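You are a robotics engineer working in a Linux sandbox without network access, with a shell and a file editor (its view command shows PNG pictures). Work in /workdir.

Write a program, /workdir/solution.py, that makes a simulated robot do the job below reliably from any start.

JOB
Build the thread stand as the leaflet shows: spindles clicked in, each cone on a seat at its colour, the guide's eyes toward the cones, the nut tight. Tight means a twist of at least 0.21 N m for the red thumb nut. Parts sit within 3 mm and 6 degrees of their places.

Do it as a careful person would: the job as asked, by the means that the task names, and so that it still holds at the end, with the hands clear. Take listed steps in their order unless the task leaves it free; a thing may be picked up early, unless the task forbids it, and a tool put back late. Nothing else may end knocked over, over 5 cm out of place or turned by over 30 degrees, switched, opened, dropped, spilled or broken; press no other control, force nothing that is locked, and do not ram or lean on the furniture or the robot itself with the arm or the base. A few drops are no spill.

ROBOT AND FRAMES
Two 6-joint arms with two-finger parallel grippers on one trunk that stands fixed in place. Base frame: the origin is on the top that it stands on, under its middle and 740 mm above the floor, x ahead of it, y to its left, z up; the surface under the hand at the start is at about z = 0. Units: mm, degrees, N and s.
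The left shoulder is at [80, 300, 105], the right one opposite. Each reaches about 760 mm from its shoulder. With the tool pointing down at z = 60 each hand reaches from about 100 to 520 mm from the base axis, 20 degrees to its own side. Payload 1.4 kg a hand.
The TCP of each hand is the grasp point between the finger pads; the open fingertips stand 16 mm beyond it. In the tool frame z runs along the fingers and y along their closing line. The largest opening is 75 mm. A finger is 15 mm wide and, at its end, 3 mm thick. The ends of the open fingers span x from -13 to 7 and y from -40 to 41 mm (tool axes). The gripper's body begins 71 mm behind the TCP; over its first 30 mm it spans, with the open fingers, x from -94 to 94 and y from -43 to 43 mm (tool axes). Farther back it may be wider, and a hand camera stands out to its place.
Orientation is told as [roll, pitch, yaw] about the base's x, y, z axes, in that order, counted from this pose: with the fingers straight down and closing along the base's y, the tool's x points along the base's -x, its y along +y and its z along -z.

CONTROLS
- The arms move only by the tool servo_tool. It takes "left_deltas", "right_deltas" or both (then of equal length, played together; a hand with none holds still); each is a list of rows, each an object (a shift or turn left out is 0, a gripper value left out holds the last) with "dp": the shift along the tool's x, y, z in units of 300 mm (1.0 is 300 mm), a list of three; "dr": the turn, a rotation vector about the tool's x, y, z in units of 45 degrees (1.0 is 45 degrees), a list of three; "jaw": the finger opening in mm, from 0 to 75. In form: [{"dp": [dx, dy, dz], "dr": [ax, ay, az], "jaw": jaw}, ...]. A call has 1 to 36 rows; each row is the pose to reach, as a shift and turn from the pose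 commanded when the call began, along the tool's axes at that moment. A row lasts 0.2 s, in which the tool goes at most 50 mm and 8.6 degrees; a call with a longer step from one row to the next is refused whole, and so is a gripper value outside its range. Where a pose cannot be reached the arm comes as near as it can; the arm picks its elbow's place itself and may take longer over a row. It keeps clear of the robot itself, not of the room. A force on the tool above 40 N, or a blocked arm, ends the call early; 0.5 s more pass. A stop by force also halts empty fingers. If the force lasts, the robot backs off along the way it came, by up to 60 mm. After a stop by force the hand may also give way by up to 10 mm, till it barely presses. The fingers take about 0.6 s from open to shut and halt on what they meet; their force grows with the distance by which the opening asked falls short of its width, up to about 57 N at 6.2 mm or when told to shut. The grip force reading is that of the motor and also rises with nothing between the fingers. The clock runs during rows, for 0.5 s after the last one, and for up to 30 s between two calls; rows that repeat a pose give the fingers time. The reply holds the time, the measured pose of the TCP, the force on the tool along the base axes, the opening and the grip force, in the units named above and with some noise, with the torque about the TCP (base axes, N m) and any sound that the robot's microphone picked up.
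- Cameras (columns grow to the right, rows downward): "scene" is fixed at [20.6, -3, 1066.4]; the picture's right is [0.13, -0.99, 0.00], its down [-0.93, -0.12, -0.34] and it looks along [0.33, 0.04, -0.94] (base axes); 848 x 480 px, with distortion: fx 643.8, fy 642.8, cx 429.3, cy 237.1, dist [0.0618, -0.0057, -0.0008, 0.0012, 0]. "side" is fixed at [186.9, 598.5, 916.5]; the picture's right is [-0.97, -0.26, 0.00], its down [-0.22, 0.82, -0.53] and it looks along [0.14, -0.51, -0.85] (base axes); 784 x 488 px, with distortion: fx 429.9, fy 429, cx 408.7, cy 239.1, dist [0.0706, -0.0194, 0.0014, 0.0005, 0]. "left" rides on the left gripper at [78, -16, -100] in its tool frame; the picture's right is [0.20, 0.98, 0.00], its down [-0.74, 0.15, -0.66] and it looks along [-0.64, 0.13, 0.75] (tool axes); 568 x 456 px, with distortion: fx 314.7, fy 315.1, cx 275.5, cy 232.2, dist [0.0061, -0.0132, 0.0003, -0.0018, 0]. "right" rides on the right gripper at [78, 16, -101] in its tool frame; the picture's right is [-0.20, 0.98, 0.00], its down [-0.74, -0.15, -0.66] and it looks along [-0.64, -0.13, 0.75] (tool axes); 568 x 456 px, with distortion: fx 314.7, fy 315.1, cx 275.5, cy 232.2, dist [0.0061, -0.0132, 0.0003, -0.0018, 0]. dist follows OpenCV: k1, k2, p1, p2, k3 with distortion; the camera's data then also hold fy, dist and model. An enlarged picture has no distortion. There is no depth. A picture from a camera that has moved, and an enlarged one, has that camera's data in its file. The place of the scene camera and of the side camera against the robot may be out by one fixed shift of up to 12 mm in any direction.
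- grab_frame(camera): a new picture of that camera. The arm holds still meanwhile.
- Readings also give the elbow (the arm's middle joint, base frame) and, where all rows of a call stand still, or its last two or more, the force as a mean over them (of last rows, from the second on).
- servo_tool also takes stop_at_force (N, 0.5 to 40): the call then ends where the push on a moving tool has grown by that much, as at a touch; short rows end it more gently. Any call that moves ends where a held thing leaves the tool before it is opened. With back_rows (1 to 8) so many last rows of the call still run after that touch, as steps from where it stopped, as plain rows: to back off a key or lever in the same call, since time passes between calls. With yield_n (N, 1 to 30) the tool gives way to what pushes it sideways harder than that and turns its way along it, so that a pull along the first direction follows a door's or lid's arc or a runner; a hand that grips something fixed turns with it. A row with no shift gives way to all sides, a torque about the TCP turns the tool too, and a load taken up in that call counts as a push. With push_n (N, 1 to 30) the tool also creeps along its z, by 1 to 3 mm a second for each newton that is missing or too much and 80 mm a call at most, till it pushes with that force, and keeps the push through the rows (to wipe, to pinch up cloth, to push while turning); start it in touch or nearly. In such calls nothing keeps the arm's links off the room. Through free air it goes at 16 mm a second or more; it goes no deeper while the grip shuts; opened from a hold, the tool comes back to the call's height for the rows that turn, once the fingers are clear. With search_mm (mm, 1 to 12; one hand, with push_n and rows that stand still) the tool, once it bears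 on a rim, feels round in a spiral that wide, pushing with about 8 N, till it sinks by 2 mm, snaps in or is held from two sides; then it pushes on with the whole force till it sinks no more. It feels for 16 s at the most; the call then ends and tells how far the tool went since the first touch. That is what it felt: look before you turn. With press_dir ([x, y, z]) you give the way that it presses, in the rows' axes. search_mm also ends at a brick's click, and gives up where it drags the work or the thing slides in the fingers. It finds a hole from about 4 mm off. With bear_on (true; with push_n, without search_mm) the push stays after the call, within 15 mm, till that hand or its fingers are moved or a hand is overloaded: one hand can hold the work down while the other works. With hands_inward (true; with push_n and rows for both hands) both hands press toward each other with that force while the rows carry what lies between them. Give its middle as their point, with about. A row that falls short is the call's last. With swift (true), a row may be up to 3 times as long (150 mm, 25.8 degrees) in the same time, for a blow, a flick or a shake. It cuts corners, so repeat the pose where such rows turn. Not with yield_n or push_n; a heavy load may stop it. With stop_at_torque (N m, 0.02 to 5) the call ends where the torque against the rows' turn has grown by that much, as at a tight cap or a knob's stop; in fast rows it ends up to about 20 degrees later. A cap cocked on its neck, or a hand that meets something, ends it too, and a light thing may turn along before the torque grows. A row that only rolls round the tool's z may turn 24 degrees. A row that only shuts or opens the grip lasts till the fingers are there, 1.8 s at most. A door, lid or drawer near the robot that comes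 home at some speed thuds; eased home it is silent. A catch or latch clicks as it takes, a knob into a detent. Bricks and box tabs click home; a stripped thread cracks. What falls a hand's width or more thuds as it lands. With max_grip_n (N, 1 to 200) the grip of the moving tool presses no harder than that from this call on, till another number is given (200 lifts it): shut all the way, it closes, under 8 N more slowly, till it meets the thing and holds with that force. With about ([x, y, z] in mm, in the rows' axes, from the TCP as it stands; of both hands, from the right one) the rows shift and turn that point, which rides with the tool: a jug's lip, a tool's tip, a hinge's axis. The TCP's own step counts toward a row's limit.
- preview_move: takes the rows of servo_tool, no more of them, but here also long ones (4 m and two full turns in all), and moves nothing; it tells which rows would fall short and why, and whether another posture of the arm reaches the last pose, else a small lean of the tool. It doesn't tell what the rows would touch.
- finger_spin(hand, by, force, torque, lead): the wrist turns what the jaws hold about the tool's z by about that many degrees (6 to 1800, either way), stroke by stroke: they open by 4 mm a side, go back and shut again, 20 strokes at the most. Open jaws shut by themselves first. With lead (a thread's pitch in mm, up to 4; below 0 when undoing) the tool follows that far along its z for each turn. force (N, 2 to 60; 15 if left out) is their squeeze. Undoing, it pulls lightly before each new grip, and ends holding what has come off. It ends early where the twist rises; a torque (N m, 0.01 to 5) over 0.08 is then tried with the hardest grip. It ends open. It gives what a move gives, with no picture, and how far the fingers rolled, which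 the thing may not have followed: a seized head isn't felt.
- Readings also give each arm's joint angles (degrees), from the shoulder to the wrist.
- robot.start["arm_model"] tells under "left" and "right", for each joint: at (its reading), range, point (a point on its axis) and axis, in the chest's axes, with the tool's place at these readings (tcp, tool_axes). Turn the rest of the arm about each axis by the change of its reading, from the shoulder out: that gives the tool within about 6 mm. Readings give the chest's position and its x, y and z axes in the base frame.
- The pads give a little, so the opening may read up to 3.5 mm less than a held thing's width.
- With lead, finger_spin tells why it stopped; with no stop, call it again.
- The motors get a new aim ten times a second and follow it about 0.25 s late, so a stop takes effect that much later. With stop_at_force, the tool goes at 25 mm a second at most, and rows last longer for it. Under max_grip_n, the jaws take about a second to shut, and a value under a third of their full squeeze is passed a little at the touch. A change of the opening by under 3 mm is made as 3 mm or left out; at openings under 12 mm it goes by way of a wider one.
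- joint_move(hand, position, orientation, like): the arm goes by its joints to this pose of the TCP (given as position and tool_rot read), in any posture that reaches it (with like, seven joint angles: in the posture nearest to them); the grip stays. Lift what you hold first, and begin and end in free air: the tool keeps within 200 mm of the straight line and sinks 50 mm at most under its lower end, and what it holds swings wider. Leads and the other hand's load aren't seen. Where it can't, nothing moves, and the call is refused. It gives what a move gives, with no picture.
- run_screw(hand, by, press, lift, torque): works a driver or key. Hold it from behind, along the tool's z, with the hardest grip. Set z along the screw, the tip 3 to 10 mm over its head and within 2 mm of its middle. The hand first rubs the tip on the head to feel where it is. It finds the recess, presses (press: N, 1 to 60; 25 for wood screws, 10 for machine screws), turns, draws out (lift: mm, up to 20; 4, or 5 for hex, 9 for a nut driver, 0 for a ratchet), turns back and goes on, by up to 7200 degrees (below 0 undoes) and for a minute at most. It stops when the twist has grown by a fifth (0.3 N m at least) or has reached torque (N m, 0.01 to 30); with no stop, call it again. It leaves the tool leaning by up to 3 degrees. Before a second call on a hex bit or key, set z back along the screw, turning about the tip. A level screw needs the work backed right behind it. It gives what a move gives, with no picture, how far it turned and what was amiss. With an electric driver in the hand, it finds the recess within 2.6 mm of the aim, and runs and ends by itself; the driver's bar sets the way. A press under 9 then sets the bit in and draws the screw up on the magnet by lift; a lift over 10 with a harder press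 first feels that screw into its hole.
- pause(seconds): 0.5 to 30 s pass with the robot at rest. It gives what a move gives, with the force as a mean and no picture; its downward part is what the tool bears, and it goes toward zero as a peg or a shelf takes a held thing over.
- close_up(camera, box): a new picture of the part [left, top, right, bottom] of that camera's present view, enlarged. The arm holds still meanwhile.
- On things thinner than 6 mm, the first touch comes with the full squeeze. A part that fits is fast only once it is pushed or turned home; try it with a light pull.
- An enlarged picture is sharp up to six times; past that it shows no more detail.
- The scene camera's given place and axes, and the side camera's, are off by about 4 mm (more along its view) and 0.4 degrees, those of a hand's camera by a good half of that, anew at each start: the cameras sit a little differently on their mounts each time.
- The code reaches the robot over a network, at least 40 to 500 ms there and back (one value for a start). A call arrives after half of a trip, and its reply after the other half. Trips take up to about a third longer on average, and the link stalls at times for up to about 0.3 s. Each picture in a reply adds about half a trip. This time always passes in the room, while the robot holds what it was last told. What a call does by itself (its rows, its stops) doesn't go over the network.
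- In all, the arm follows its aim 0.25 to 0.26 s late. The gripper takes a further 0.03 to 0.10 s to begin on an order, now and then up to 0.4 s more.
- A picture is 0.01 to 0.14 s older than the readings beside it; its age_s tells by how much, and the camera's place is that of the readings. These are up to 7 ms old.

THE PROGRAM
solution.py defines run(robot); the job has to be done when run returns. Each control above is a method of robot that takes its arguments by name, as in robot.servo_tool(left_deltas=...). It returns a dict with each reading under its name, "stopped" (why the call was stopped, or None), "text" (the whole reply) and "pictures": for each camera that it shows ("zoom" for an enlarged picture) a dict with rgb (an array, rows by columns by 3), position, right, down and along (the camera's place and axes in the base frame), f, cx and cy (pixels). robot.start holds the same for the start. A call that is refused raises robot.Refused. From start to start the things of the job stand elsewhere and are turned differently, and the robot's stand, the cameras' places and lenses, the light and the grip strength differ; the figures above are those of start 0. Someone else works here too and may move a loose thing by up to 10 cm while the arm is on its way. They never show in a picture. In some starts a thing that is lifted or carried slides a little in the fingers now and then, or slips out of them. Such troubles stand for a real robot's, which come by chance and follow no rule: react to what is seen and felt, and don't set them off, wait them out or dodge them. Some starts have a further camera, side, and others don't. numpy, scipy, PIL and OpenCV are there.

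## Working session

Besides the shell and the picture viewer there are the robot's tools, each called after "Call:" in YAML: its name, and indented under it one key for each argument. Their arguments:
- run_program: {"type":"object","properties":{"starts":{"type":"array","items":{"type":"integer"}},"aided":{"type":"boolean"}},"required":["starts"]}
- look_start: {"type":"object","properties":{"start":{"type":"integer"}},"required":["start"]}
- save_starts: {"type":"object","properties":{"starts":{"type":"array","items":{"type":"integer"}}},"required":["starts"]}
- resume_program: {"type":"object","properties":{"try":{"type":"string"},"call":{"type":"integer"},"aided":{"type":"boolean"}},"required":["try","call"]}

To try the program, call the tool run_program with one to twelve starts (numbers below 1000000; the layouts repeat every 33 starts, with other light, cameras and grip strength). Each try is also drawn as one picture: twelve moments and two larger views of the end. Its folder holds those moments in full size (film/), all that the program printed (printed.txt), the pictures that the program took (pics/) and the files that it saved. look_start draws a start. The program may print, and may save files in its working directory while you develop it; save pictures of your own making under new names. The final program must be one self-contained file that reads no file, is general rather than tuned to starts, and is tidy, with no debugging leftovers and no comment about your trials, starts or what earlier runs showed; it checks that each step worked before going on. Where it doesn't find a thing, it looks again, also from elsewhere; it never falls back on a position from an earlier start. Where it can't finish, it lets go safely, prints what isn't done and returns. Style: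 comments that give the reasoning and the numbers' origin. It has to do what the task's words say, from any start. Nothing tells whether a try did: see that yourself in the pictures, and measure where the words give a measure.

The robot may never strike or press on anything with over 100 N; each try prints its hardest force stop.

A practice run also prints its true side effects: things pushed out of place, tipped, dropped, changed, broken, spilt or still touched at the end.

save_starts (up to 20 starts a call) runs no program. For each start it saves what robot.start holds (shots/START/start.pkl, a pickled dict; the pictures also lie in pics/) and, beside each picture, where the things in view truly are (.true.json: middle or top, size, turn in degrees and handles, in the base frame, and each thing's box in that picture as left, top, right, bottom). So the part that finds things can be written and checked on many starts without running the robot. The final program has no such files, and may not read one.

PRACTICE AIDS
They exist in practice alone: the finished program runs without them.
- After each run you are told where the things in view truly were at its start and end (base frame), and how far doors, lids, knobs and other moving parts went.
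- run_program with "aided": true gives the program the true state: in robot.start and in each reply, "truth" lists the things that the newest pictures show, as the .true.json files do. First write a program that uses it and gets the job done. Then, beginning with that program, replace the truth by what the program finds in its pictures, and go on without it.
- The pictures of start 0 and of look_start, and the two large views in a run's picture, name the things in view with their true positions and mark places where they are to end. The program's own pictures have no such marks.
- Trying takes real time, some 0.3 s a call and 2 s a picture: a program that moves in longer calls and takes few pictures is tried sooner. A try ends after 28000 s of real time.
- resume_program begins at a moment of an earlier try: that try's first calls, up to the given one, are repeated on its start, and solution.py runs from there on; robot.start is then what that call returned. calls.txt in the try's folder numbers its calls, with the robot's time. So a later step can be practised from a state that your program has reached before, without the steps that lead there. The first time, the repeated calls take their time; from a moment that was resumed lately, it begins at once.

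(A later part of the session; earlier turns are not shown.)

```bash
cd /workdir; ls; wc -l src/*
```

```text
__pycache__
dev
pics
runs
shots
solution.py
src
start0
   159 src/10_geometry.py
   213 src/20_shapes.py
   230 src/30_vision.py
    74 src/40_arm.py
   190 src/45_armclass.py
   218 src/50_cell.py
   239 src/55_finding.py
    76 src/60_calibrate.py
   278 src/65_planning.py
   168 src/70_handling.py
   147 src/80_fitting.py
   144 src/85_nut.py
    62 src/88_mending.py
   144 src/90_job.py
  2342 total
```

```bash
cd /workdir; cat src/65_planning.py
```

```text
# ----------------------------------------------------------------------------------------------
# Planning. A grip is the tool's pose in the part's frame, and a stance is an arm with a grip at
# one place. Costs weigh strain, closeness and risk: about 2 is easy.
# ----------------------------------------------------------------------------------------------
Kind = collections.namedtuple("Kind", "grips turns force")
Move = collections.namedtuple("Move", "arm grip meeting")
Plan = collections.namedtuple("Plan", "cost moves")
NO_PLAN = Plan(np.inf, [])
GAPE = 17  # the fingers open this much wider than the part
AWKWARD = 9  # above this cost it is worth changing the grip on the way


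class Grip:
    """A grip's cost, pose and width. roll is how the part will move as the fingers shut."""

    def __init__(self, cost, pose, width, roll=KEYED[0]):
        self.cost, self.pose, self.width, self.roll = cost, pose, width, roll

    def turned(self, spin):
        return Grip(self.cost, spin @ self.pose, self.width, self.roll)


def upright_grip(height, tilt, pad=0.0):
    """The part's axis passes between the pads at this height, pad mm beyond the TCP."""
    return shift(0, 0, height) @ tool_turn(0, tilt * DEG) @ shift(0, 0, -pad)


def tip_grip(tilt, height=0.0):
    """For low parts: the fingertips' lowest corner stays at least 2 mm above the underside."""
    return upright_grip(max(height, 2 + 6 * np.cos(tilt * DEG) + 6.5 * abs(np.sin(tilt * DEG))), tilt, 9)


def resting(shape, tilt):
    """The shape's pose on the table when it is tipped by so many degrees about its y axis."""
    T = turn(1, tilt * DEG)
    return shift(-UP * apply(T, shape.corners)[:, 2].min()) @ T


# How each part can come to rest on the table, as tilts that follow from its outline.
RESTS = {BASE: (0,), SEAT: (0, 122), NUT: (0, 180, 90), CONE: (0, 94.2), SPINDLE: (92.8,), MAST: (90,), BAR: (0,)}


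def fallen_grips(shape, heights, width):
    """Grips from above, at heights along the axis of a part that has fallen over."""
    rests = [resting(shape, tilt) for tilt in RESTS[shape] if tilt]
    return [Grip(1 + abs(t - 10) / 25, inv(rest) @ shift(x, 0, 0) @ flip @ tip_grip(t, z), width)
            for rest in rests for x, _, z in apply(rest, np.outer(heights, UP))
            for t in (10, 30, -15, -32) for flip in END_FOR_END]


def bar_grips(places, sides, width, depth, leans=(0,)):
    """At places between the eyes, from the sides at these angles. At the end of its reach a hand
    may lean across the bar; shutting then rolls the bar up onto an edge."""
    grips = []
    for t, x, side, flip, lean in itertools.product((10, 25, -15, 35, 41), places, sides, END_FOR_END, leans):
        frame = shift(x, 0, 5.8) @ turn(0, side * DEG)
        roll = shift(UP * (width + GAPE) / 2 * abs(np.sin(lean * DEG))) @ turn(0, lean * DEG)
        grips.append(Grip(abs(t - 10) / 30 + abs(x) / 60 + abs(lean) / 5,
                          frame @ flip @ shift(0, 0, -depth / 2) @ tip_grip(t), width, frame @ roll @ inv(frame)))
    return grips


# The wrist cannot point the tool straight down above z = 180, so tall work needs a tilt. At 10
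# degrees the wrist lies over the TCP, which suits a hard push; at 45 the camera would meet the bar.
# The mast is taken as low as the gripper's body allows, so that the camera sees its foot. Cones
# and seats are hollow, so they get a light grip.
KINDS = {
    SPINDLE: Kind([Grip(abs(t - 10) / 15, upright_grip(78, t), 10) for t in (10, 20, 0, 30, 40, 50, 60)]
                  + fallen_grips(SPINDLE, (35, 65), 10), ROUND, 60),
    SEAT: Kind([Grip(abs(t - 10) / 25, upright_grip(20, t, 6), 25) for t in (10, 20, 0, 30, 40, -15, -30, 55)]
               + fallen_grips(SEAT, (2,), 54), ROUND, 25),
    CONE: Kind([Grip(abs(t - 25) / 30, upright_grip(72, t, 4), 40) for t in (25, 15, 35, 45, 0, 55, -15, -30)]
               + fallen_grips(CONE, (30,), 45) + fallen_grips(CONE, (66,), 41), ROUND, 18),
    MAST: Kind([Grip(abs(t - 20) / 20, upright_grip(max(MAST_TOP - 67 / np.cos(t * DEG), 100), t, 5), 14)
                for t in (20, 10, 30, 40, 0, 50, 60)] + fallen_grips(MAST, (55, 105), 14), SQUARE, 60),
    BAR: Kind(bar_grips((-20, 20), (0, 180), 20, 12, (0, -10, 10, -15, 15))
              + bar_grips((-108, -34, 34, 108), (90, -90), 12, 20), KEYED, 60),
    NUT: Kind([Grip(abs(t - 20) / 40, shift(0, 0, 2) @ tip_grip(t), 30) for t in (26, 32, 38, 43, 10, -15)]
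              + fallen_grips(NUT, (10,), 30), ROUND, 40),
}


def strain(q):
    """A straight wrist is the most exact, and postures near a limit leave no room to correct."""
    slack = joint_room(q).min(-1)
    return np.where(slack > 3, ((q[..., 4] / 0.7) ** 2 + (q[..., 5] / 1.8) ** 2).mean(-1)
                    + np.maximum(10 - slack, 0) / 7, np.inf)


def stance(cell, arm, width, tools, rise, around, press=0):
    """Of several tool poses, the one that is best to come to, to press down from with so many N,
    and to rise from by so many mm: its cost and its index."""
    q = arm.joints_for(np.stack([tools @ shift(0, 0, -40), tools @ shift(0, 0, -20), tools,
                                 shift(UP * rise / 2) @ tools, shift(UP * rise) @ tools], 1))
    lowest = apply(tools, hand_shape(width + GAPE).corners)[..., 2].min(1)
    costs = np.where(lowest > 0.5, strain(q), np.inf) + cell.random.uniform(0, cell.whim, len(tools))
    best = (np.inf, None)
    for k in np.argsort(costs):
        if costs[k] >= best[0]:
            break
        gaps = [*cell.room(arm, q[k, :3], width + GAPE, around), *cell.room(arm, q[k, 3:], width, around)]
        if press:
            gaps += list(arm.own_room(arm.bear(tools[k], tools[k, :3, 3], -press * UP)[None], width))
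        cost = costs[k] + (max(15 - min(gaps), 0) / 6) ** 2
        if min(gaps) > 2.5 and cost < best[0]:
            best = (cost, k)
    return best


def stances(cell, part, T, rise, around, choices=None, taking=False):
    """For each arm and grip that can have the part at T: the cost, and how the grip is turned
    about the part's axis. Choices are pairs of an arm and a grip."""
    kind, found = KINDS[part.shape], {}
    for arm, grip in itertools.product(cell.arms, kind.grips) if choices is None else choices:
        tools = T @ kind.turns @ (grip.roll @ grip.pose if taking else grip.pose)
        cost, k = stance(cell, arm, grip.width, tools, rise, around, 30 * (part.shape is SPINDLE and not taking))
        if cost < np.inf:
            found[arm, grip] = (cost + grip.cost / 2, kind.turns[k])
    return found


def present_grip(arm):
    """The grip as it truly is. It costs more with each attempt that has failed."""
    return Grip(4 * arm.cell.whim, inv(arm.in_hand), round(float(arm.hold)) + 1)


def outset(cell, part, around):
    """The stances from which the part's way can begin."""
    for arm in cell.arms:
        if arm.held is part:
            return {(arm, present_grip(arm)): (0, KEYED[0])}
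    return stances(cell, part, part.T, 30, around, taking=True)


@functools.lru_cache(None)
def hand_gaps(shape, giver, give, take):
    """For each turn of the second grip about the part's axis, the gap between the two hands as
    one comes and the other goes."""
    def hand(arm, grip, tools):
        return [Thing("hand", hand_shape(grip.width + GAPE * gaping), tools) for gaping in (0, 1)] + [
            Thing("camera", CAMERA_CASE, tools @ arm.mount)]

    taker, turns = giver.cell.other(giver), KINDS[shape].turns
    return np.min([clearance(hand(taker, take, turns @ take.pose @ shift(0, 0, -coming)),
                             hand(giver, give, give.pose @ shift(0, 0, -going)))
                   for coming, going in ((0, 0), (30, 0), (0, 30))], 0)


@functools.lru_cache(None)
def meeting(part, giver, give, take):
    """Where in the air an arm can pass the part to the other: the cost, the part's pose, and the
    turn of the second grip about the part's axis."""
    cell, count = giver.cell, 6000
    arms, grips, around = (giver, cell.other(giver)), (give, take), cell.standing(part)
    apart = hand_gaps(part.shape, giver, give, take)
    spins = cell.random.choice(np.flatnonzero(apart > 4), count)
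    poses = np.tile(np.eye(4), (count, 1, 1))
    poses[:, :3, :3] = Rotation.from_quat(cell.random.normal(size=(count, 4))).as_matrix()
    poses[:, :3, 3] = cell.random.uniform((220, -180, 200), (480, 180, 380), (count, 3))
    tools = [poses @ give.pose, poses @ KINDS[part.shape].turns[spins] @ take.pose]
    ways = [arm.joints_for(np.stack([T @ shift(0, 0, -back) for back in (0, 40, 80)], 1)) for arm, T in zip(arms, tools)]
    costs = strain(ways[0]) + strain(ways[1]) + np.maximum(20 - apart[spins], 0) / 4
    for T in tools:
        # The part's weight tends to swing it round between the pads.
        levers = apply(poses, [(part.shape.low + part.shape.high) / 2])[:, 0] - T[:, :3, 3]
        costs += (np.einsum("ni,ni->n", np.cross(levers, UP), T[:, :3, 1]) / 60) ** 2
    for k in np.argsort(costs)[:40]:
        if costs[k] == np.inf:
            break
        bodies = [arm.body(way[k, 0], grip.width + GAPE) for arm, way, grip in zip(arms, ways, grips)]
        gaps = [*clearance([part.at(poses[k:k + 1])], around + cell.fixtures + bodies[0][3:] + bodies[1][3:]) - 15]
        for arm, way, grip, body in zip(arms, ways, grips, bodies[::-1]):
            gaps += list(cell.room(arm, way[k], grip.width + GAPE, around + body))
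            # Neither arm may cut off the other's way to its parking place.
            gaps += list(cell.room(arm, np.linspace(way[k, 2], arm.parked(), 10), grip.width + GAPE, [*body, part.at(poses[k])]))
        if min(gaps) > min(apart[spins[k]] - 2, 15):
            return costs[k], poses[k], KINDS[part.shape].turns[spins[k]]
    return np.inf, None, None


def chains(cell, part, starts, ends):
    """Lists of arms and grips, with their least costs, that lead from a stance at a start to one
    at an end. If no one grip does that well, the part changes hands once or twice."""
    def cheapest(options):
        ranked = sorted(options, key=lambda option: options[option][0])
        return [option for arm in cell.arms for option in [each for each in ranked if each[0] is arm][:12]]

    found = [(starts[option][0] + ends[option][0], [option]) for option in starts if option in ends]
    if all(cost > AWKWARD for cost, _ in found):
        for first, last in itertools.product(cheapest(starts), cheapest(ends)):
            cost = starts[first][0] + ends[last][0] + 3
            if first[0] is last[0]:
                found += [(cost + 3 + grip.cost, [first, (cell.other(first[0]), grip), last])
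                          for grip in KINDS[part.shape].grips if grip.cost < 1.3]
            else:
                found.append((cost, [first, last]))
    return sorted(found, key=lambda entry: entry[0])


def best_plan(cell, part, starts, ends, longest=3):
    """The cheapest plan with so many grips at the most."""
    best, searches = NO_PLAN, 0
    for cost, chain in chains(cell, part, starts, ends):
        if cost >= best.cost or searches > 30:
            break
        passes = [(giver, give, take) for (giver, give), (_, take) in zip(chain, chain[1:])]
        if len(chain) > longest or not all(hand_gaps(part.shape, *each).max() > 4 for each in passes):
            continue
        spin = starts[chain[0]][1]
        moves = [Move(chain[0][0], chain[0][1].turned(spin), None)]
        for giver, give, take in passes:
            more, T, further = meeting(part, giver, give, take)
            cost, searches = cost + more / 2, searches + 1
            if cost >= best.cost:
                break
            moves.append(Move(cell.other(giver), take.turned(spin @ further), T @ inv(spin)))
            spin = spin @ further
        else:
            best = Plan(cost, moves)
    return best


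def plan(cell, part, goal, rise, around=None, longest=3):
    """The best way to take the part to a goal pose that is entered from rise mm above."""
    around = cell.standing(part) if around is None else around
    starts = outset(cell, part, around)
    best = best_plan(cell, part, starts, stances(cell, part, goal, rise, around, starts), 1)
    if best.cost > AWKWARD and longest > 1:
        ends = stances(cell, part, goal, rise, around) | stances(cell, part, goal, rise, around, starts)
        best = best_plan(cell, part, starts, ends, longest)
    return best


def free_spots(cell, part, around):
    """Poses on the table with room round them, those within easy reach first."""
    spots = np.array([(x, y, 0.0) for x in range(150, 520, 30) for y in range(-540, 541, 30)])
    around = [*around, *cell.fixtures[1:], *(arm.body()[-1] for arm in cell.arms)]
    gaps = np.min([thing.shape.gap(apply(inv(thing.T), spots + 10 * UP)) for thing in around], 0)
    reaches = np.array([np.linalg.norm(spots - arm.foot[:3, 3], axis=1) for arm in cell.arms])
    costs = (np.abs(reaches - 330).min(0) + np.abs(reaches - 330).mean(0)) / 100 - np.minimum(gaps, 120) / 40
    chosen = []
    for spot in spots[np.argsort(costs)]:
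        if all(np.linalg.norm(spot - other) > 55 for other in chosen):
            poses = shift(spot) @ (yaws(45) if part.shape is BAR else KEYED)
            poses = poses[clearance([part.at(poses)], around) > 25]
            chosen += [spot] * bool(len(poses))
            yield from poses


def plan_relay(cell, part, goal, rise, later=None):
    """A way to a spot on the table from which one grip takes the part on to its goal, once things
    stand as they will later. Returns the cost of both, the plan for the first and the spot."""
    around = cell.standing(part)
    later = around if later is None else later
    starts, ends = outset(cell, part, around), stances(cell, part, goal, rise, later)
    best = (np.inf, NO_PLAN, None)
    if starts and ends and 0 in RESTS[part.shape]:
        for tried, T in enumerate(itertools.islice(free_spots(cell, part, around + later), 120)):
            onward = best_plan(cell, part, stances(cell, part, T, 30, later, ends, True), ends, 1).cost
            if onward < best[0]:
                there = stances(cell, part, T, 30, around) | stances(cell, part, T, 30, around, starts)
                first = best_plan(cell, part, starts, there, 2)
                if first.cost + onward < best[0]:
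                    best = (first.cost + onward, first, T)
            if tried >= 8 and best[0] < np.inf:
                break
    return best


def best_spin(cell, arm, goal, rise):
    """A round or square part may arrive spun about its own axis, as suits the arm best. The grip
    is a little off the planned one, so it gets 3 mm of grace."""
    part = arm.held
    for _, spin in stances(cell, part, shift(3 * UP) @ goal, rise - 3, cell.standing(), [(arm, present_grip(arm))]).values():
        return spin
    raise Trouble(f"the {arm.name} hand cannot bring the {part.name} there")
```

```bash
cd /workdir; cat src/10_geometry.py src/20_shapes.py
```

```text
import collections
import functools
import itertools

import cv2
import numpy as np
from scipy.linalg import block_diag
from scipy.optimize import least_squares, linear_sum_assignment
from scipy.spatial import ConvexHull
from scipy.spatial.transform import Rotation

# ----------------------------------------------------------------------------------------------
# Geometry. Poses are 4 x 4 matrices, lengths are mm, and angles are radians unless told.
# ----------------------------------------------------------------------------------------------
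DEG = np.pi / 180
UP = np.array([0.0, 0.0, 1.0])


class Trouble(Exception):
    """A step did not work; the caller may look again and retry."""


class Stopped(Trouble):
    """A move ended early."""


class Lost(Trouble):
    """A thing is not where it was seen last, or it has left the fingers."""

    def __init__(self, thing, what):
        super().__init__(f"the {thing.name} {what}")
        self.thing = thing


def unit(v):
    v = np.asarray(v, float)
    return v / np.maximum(np.linalg.norm(v, axis=-1, keepdims=True), 1e-12)


def shift(x, y=None, z=None):
    T = np.eye(4)
    T[:3, 3] = x if y is None else (x, y, z)
    return T


def turn(axis, angle):
    """Turn about axis 0, 1 or 2; an array of angles gives an array of poses."""
    angle = np.asarray(angle, float)
    T = np.zeros(angle.shape + (4, 4))
    i, j = (axis + 1) % 3, (axis + 2) % 3
    T[..., axis, axis] = T[..., 3, 3] = 1
    T[..., i, i] = T[..., j, j] = np.cos(angle)
    T[..., j, i] = np.sin(angle)
    T[..., i, j] = -np.sin(angle)
    return T


def pose(rotvec, place=(0, 0, 0)):
    T = shift(place)
    T[:3, :3] = Rotation.from_rotvec(rotvec).as_matrix()
    return T


def level(x, y, z=0.0, yaw=0.0):
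    return shift(x, y, z) @ turn(2, yaw)


ROUND = turn(2, np.arange(24) * 15 * DEG)
SQUARE = turn(2, np.arange(4) * np.pi / 2)
KEYED = np.eye(4)[None]


def inv(T):
    return np.linalg.inv(T)


def apply(T, points):
    """Points moved by a pose, or by each of many poses."""
    place = T[..., :3, 3] if T.ndim == 2 else T[..., None, :3, 3]
    return np.asarray(points, float) @ np.swapaxes(T[..., :3, :3], -1, -2) + place


def nudged(T, twist):
    """T turned about its own origin by twist[:3] and shifted by twist[3:], in world axes."""
    return pose(twist[:3], T[:3, 3] + twist[3:]) @ shift(-T[:3, 3]) @ T


def twist_between(A, B):
    """The twist for which nudged(A, twist) is B."""
    R = B[..., :3, :3] @ np.swapaxes(A[..., :3, :3], -1, -2)
    return np.concatenate([Rotation.from_matrix(R).as_rotvec(), B[..., :3, 3] - A[..., :3, 3]], -1)


def yaw_of(T):
    return np.arctan2(T[1, 0], T[0, 0])


def lean_of(T):
    return np.arccos(np.clip(T[2, 2], -1, 1))


def wrap(angle):
    return (angle + np.pi) % (2 * np.pi) - np.pi


def swing(a, b):
    """The least turn, as a rotation vector, that brings direction a onto direction b."""
    axis = np.cross(unit(a), unit(b))
    return unit(axis) * np.arctan2(np.linalg.norm(axis), unit(a) @ unit(b))


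def spread(T, turns, shifts):
    """Covariance of a pose, from its deviations about (degrees) and along (mm) the axes of T."""
    R = np.kron(np.eye(2), T[:3, :3])
    return R @ np.diag(np.r_[np.multiply(turns, DEG), shifts] ** 2) @ R.T


class Solid:
    """A convex solid: it hides edges from a camera and keeps the hands away."""

    def __init__(self, corners):
        hull = ConvexHull(corners)
        self.corners = hull.points[hull.vertices]
        self.facets = hull.points[hull.simplices]
        self.planes = np.unique(hull.equations.round(4), axis=0)
        self.middle = (self.corners.min(0) + self.corners.max(0)) / 2
        self.radius = np.linalg.norm(self.corners - self.middle, axis=1).max()

    def gap(self, points):
        return (points @ self.planes[:, :3].T + self.planes[:, 3]).max(-1)

    def hides(self, points, eye, grow):
        """Which points have the solid, grown by some mm, between them and the eye."""
        start = points @ self.planes[:, :3].T + self.planes[:, 3] - grow
        rate = (eye - points) @ self.planes[:, :3].T
        cross = -start / np.where(np.abs(rate) < 1e-9, 1e-9, rate)
        enter = np.where(rate < -1e-9, cross, 0).max(1)
        leave = np.where(rate >= -1e-9, cross, 1).min(1)
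        return np.maximum(enter, 0) < np.minimum(leave, 1)

    def skin(self, step):
        """Points all over the surface, about one step apart."""
        points = [self.corners]
        for facet in self.facets:
            n = int(2 * np.linalg.norm(facet - np.roll(facet, 1, 0), axis=1).max() / step) + 1
            shares = [(i, j, n - i - j) for i in range(n + 1) for j in range(n + 1 - i)]
            points.append(np.array(shares) / n @ facet)
        points = np.vstack(points)
        return points[np.unique(np.round(points / step), axis=0, return_index=True)[1]]


def box(xs, ys, zs):
    return Solid(list(itertools.product(xs, ys, zs)))


def drum(*rings):
    """A convex solid round the z axis, from (radius, z) rings."""
    angles = np.arange(20) * np.pi / 10
    return Solid([(r * np.cos(a), r * np.sin(a), z) for r, z in rings for a in angles])


# ----------------------------------------------------------------------------------------------
# Shapes. An edge sample is a row of 12: point, tangent, outward direction, and the colour that
# the inner side has more of (zero where that depends on the background).
# ----------------------------------------------------------------------------------------------
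ANY = (0, 0, 0)
BRIGHT = (1 / 3, 1 / 3, 1 / 3)
DARK = (-1 / 3, -1 / 3, -1 / 3)
RED = (0.6, -0.6, 0)


def line(a, b, outward, colour=ANY, step=3.0):
    a, b = np.array(a, float), np.array(b, float)
    n = max(3, int(np.linalg.norm(b - a) / step))
    points = a + (b - a) * ((np.arange(n) + 1) / (n + 1))[:, None]
    return np.hstack([points, np.tile(np.r_[unit(b - a), outward, colour], (n, 1))])


def ring(radius, z, colour=ANY, middle=(0, 0)):
    n = int(16 + 1.5 * radius)
    a = (np.arange(n) + 0.5) * 2 * np.pi / n
    out = np.c_[np.cos(a), np.sin(a), np.zeros(n)]
    return np.c_[out * radius + (*middle, z), np.cross(UP, out), out, np.tile(colour, (n, 1))]


def rectangle(hx, hy, z, colour=ANY, middle=(0, 0), step=3.0):
    corners = np.array([(-hx, -hy, 0), (hx, -hy, 0), (hx, hy, 0), (-hx, hy, 0)]) + (*middle, z)
    sides = [(0, -1, 0), (1, 0, 0), (0, 1, 0), (-1, 0, 0)]
    return np.vstack([line(corners[i], corners[(i + 1) % 4], sides[i], colour, step)
                      for i in range(4)])


def uprights(hx, hy, z0, z1, middle=(0, 0), step=3.0):
    return np.vstack([line((middle[0] + i * hx, middle[1] + j * hy, z0),
                           (middle[0] + i * hx, middle[1] + j * hy, z1), (i, j, 0), ANY, step)
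                      for i in (-1, 1) for j in (-1, 1)])


class Shape:
    """Solids, creases, and flanks: cones round z, whose outline depends on where the eye is."""

    def __init__(self, solids, creases=(), flanks=()):
        self.solids = solids
        self.creases = np.vstack([np.zeros((0, 12)), *creases])
        self.flanks = flanks
        self.corners = np.vstack([solid.corners for solid in solids])
        self.low, self.high = self.corners.min(0), self.corners.max(0)

    def edges(self, eye):
        rows = [self.creases]
        for r0, z0, r1, z1, colour in self.flanks:
            grazing = (r0 + (r1 - r0) * (eye[2] - z0) / (z1 - z0)) / max(np.hypot(*eye[:2]), 1e-6)
            if abs(grazing) < 0.9:
                for side in (-1, 1):
                    a = np.arctan2(eye[1], eye[0]) + side * np.arccos(grazing)
                    out = np.array([np.cos(a), np.sin(a), 0])
                    rows.append(line(out * r0 + UP * z0, out * r1 + UP * z1, out, colour,
                                     min(3.0, abs(z1 - z0) / 8)))
        rows = np.vstack(rows)
        return rows[~self.hides(rows[:, :3], eye, -0.15)]

    def hides(self, points, eye, grow):
        hidden = np.zeros(len(points), bool)
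        rays = unit(points - eye)
        for solid in self.solids:
            # Only rays that pass its bounding sphere need the full test.
            offset = solid.middle - eye
            near = ~hidden & (offset @ offset - (rays @ offset) ** 2 < (solid.radius + 3) ** 2)
            hidden[near] = solid.hides(points[near], eye, grow)
        return hidden

    def gap(self, points):
        return np.min([solid.gap(points) for solid in self.solids], 0)

    def skin(self):
        """Points on the surface, closer together on small solids."""
        return np.vstack([solid.skin(np.clip(solid.radius / 5, 6, 30)) for solid in self.solids])


class Assembly(Shape):
    """Shapes that are fast on each other, each with its pose."""

    def __init__(self, members):
        super().__init__([Solid(apply(T, solid.corners)) for shape, T in members for solid in shape.solids])
        self.members = members

    def edges(self, eye):
        rows = []
        for shape, T in self.members:
            own = shape.edges(apply(inv(T), eye))
            rows.append(np.hstack([apply(T, own[:, :3]), own[:, 3:6] @ T[:3, :3].T, own[:, 6:9] @ T[:3, :3].T, own[:, 9:]]))
        rows = np.vstack(rows)
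        return rows[~self.hides(rows[:, :3], eye, -0.15)]


class Thing:
    """A shape at a pose. With a covariance, a fit may move it."""

    def __init__(self, name, shape, T, cov=None):
        self.name, self.shape, self.T, self.cov = name, shape, T, cov
        self.site = None  # where it sits in the stand, once it is fitted

    def at(self, T, cov=None):
        return Thing(self.name, self.shape, T, cov)

    def middle(self):
        return apply(self.T, (self.shape.low + self.shape.high) / 2)

    def size(self):
        return np.linalg.norm(self.shape.high - self.shape.low)


# The parts' sizes were measured in enlarged pictures. Each frame has its origin in the middle of
# the part's underside and z up as the part stands in the finished stand.
PLATE_TOP = 18.0
HOLES = [(72.0 * k, -22.0) for k in range(-2, 3)]
SOCKET, SOCKET_TOP = (0.0, 40.0), 40.0


def base_shape():
    z = PLATE_TOP
    creases = [line((-182, 60, z), (182, 60, z), (0, 1, 0), BRIGHT, 6),
               line((-182, -60, z), (-182, 60, z), (-1, 0, 0), BRIGHT, 6),
               line((182, -60, z), (182, 60, z), (1, 0, 0), BRIGHT, 6),
               rectangle(7.5, 7.5, SOCKET_TOP, DARK, SOCKET),
               rectangle(16, 16, SOCKET_TOP, ANY, SOCKET, 5)]
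    for x, y in HOLES:
        creases += [ring(5.2, z, DARK, (x, y)),
                    line((x - 16, -52, z), (x + 16, -52, z), (0, 1, 0), DARK, 4),
                    line((x - 16, -59, z), (x - 16, -52, z), (-1, 0, 0), DARK),
                    line((x + 16, -59, z), (x + 16, -52, z), (1, 0, 0), DARK)]
    creases += [line((x - 20, -60, z), (x + 20, -60, z), (0, -1, 0), BRIGHT, 6)
                for x in (-108, -36, 36, 108)]
    return Shape([box((-182, 182), (-60, 60), (0, z)), box((-16, 16), (24, 56), (z, SOCKET_TOP))],
                 creases)


def mast_shape():
    tenon = [(4.6, SHOULDER), (4.6, 174.8), (3.35, 176)]
    solids = [box((-7, 7), (-7, 7), (0, SHOULDER)),
              Solid([(i * half, j * half, z) for half, z in tenon for i in (-1, 1) for j in (-1, 1)]),
              drum((3, 176), (3, 191.5), (1.9, MAST_TOP))]
    creases = [uprights(7, 7, 0, SHOULDER, step=5), rectangle(7, 7, 0, step=1.5),
               rectangle(7, 7, SHOULDER, step=1.5), uprights(4.6, 4.6, SHOULDER, 174.8, step=2),
               *(rectangle(half, half, z, step=2) for half, z in tenon[1:]), ring(1.9, MAST_TOP)]
    return Shape(solids, creases, [(3, 177, 3, 191, ANY)])


def bar_shape():
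    solids = [box((-155, 155), (-10, 10), (0, 11.6))]
    creases = [rectangle(155, 9.9, 0.2, step=5), rectangle(155, 9.9, 11.6, step=5),
               uprights(155, 9.9, 0, 12), rectangle(5.05, 5.05, 11.6, step=1.5)]
    for x, _ in HOLES:
        solids.append(box((x - 5, x + 5), (-35, -25), (7, 8)))
        creases += [ring(5.4, 8.5, BRIGHT, (x, -30)),
                    *(line((x + 0.55 * side, -11, 8.5), (x + 0.55 * side, -24, 8.5), (side, 0, 0), BRIGHT)
                      for side in (-1, 1))]
    return Shape(solids, creases)


def leaflet_shape():
    """A card of 420 x 300 mm that leans back by 30 degrees, with its prop behind it."""
    foot, top = np.array([0, 0, 6]), np.array([0, 150, 266])
    ends = np.array([(-210, 0, 0), (210, 0, 0)])
    solid = Solid([end + corner for end in ends for corner in ((0, 0, 0), foot, top, (0, 165, 0))])
    return Shape([solid], [line(*(ends + foot), (0, -1, -2), BRIGHT, 8), line(*(ends + top), top, ANY, 8),
                           *(line(end + foot, end + top, unit(end), ANY, 8) for end in ends)])


SHOULDER, MAST_TOP = 165.0, 193.0
BASE, MAST, BAR = base_shape(), mast_shape(), bar_shape()
PIN = 11.5
SPINDLE = Shape([drum((5, 1.2), (5, 93.5), (2.5, 96)), drum((8.9, PIN), (8.9, 14), (8.4, 14.6))],
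                [ring(5, 1.2), ring(8.9, PIN), ring(8.4, 14.6), ring(5, 93.5), ring(2.5, 96)],
                [(4.95, 16, 4.95, 92, ANY), (4.95, 2, 4.95, 11, ANY)])
SEAT = Shape([drum((27, 0), (27, 4)), drum((13, 4), (11.75, 28), (8.5, 34))],
             [ring(27, 0), ring(27, 4), ring(8.5, 34), ring(5.5, 34, DARK)], [(13, 6, 11.75, 28, ANY)])
CONE = Shape([drum((25.4, 0), (25, 6)), drum((24.4, 6), (19, 88)), drum((12.5, 88), (11.5, 100))],
             [ring(25.4, 0), ring(24.4, 6), ring(19, 88), ring(12.5, 88), ring(11.5, 100), ring(8.9, 100, DARK)],
             [(24.3, 8, 19.15, 86, ANY), (12.4, 89, 11.6, 99, ANY)])
NUT = Shape([drum((9, 0), (9, 4)), drum((15.15, 4), (15.15, 16))],
            [ring(9, 0, RED), ring(15.15, 4, RED), ring(15.15, 16), ring(3.35, 16)], [(9, 0, 9, 4, RED)])
RACK = Shape([box((-130, 130), (-21, 21), (0, 20.5))],
             [rectangle(130, 21, 20.5, step=6), rectangle(130, 21, 0, step=6)])
REST = Shape([box((-115, 115), (-20, 20), (0, 14))], [rectangle(115, 20, 0, step=6)])
LEAFLET = leaflet_shape()


def finger_solids(side, opening):
    """Three slices of a finger; each row is z, its outer edges along x, and its thickness."""
    rows = [(15, -7, 6.5, 3), (-12, -32, 8, 9), (-38, -64, 9, 21), (-50, -100, 10, 30), (-72, -100, 10, 35)]
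    cuts = [[(x, side * (opening / 2 + y), z) for x in xs for y in (0, thickness)]
            for z, *xs, thickness in rows]
    return [Solid(cuts[0] + cuts[1]), Solid(cuts[1] + cuts[2]), Solid(cuts[2] + cuts[3] + cuts[4])]


@functools.lru_cache(None)
def hand_shape(opening):
    """The gripper in the tool frame, as the other hand's camera shows it."""
    motor = Solid(drum((29, -88), (29, -200)).corners - (44, 0, 0))
    return Shape([*finger_solids(-1, opening), *finger_solids(1, opening), motor,
                  box((-100, 10), (-45, 45), (-90, -71)), box((-95, -70), (-30, 30), (-110, -90))])


# The camera's case and its bracket, in the camera's frame, then the arm's links in their frames.
CAMERA_CASE = Shape([box((-22, 22), (-13, 13), (-26, -1))])
BRACKET = Shape([box((-20, 76), (-22, 22), (-126, -110))])
LINKS = [Shape([drum((55, 0), (55, 150))]), Shape([box((-40, 40), (-48, 48), (-40, 300))]),
         Shape([box((-40, 275), (-40, 40), (-35, 95))]), Shape([box((-38, 38), (-45, 45), (-105, 35))])]
# The robot refuses to bring a hand nearer to its first two links than this, as preview_move tells.
KEEP_OUT = [Shape([drum((87, 0), (87, 182))]), Shape([box((-72, 72), (-80, 80), (-72, 300))])]
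```

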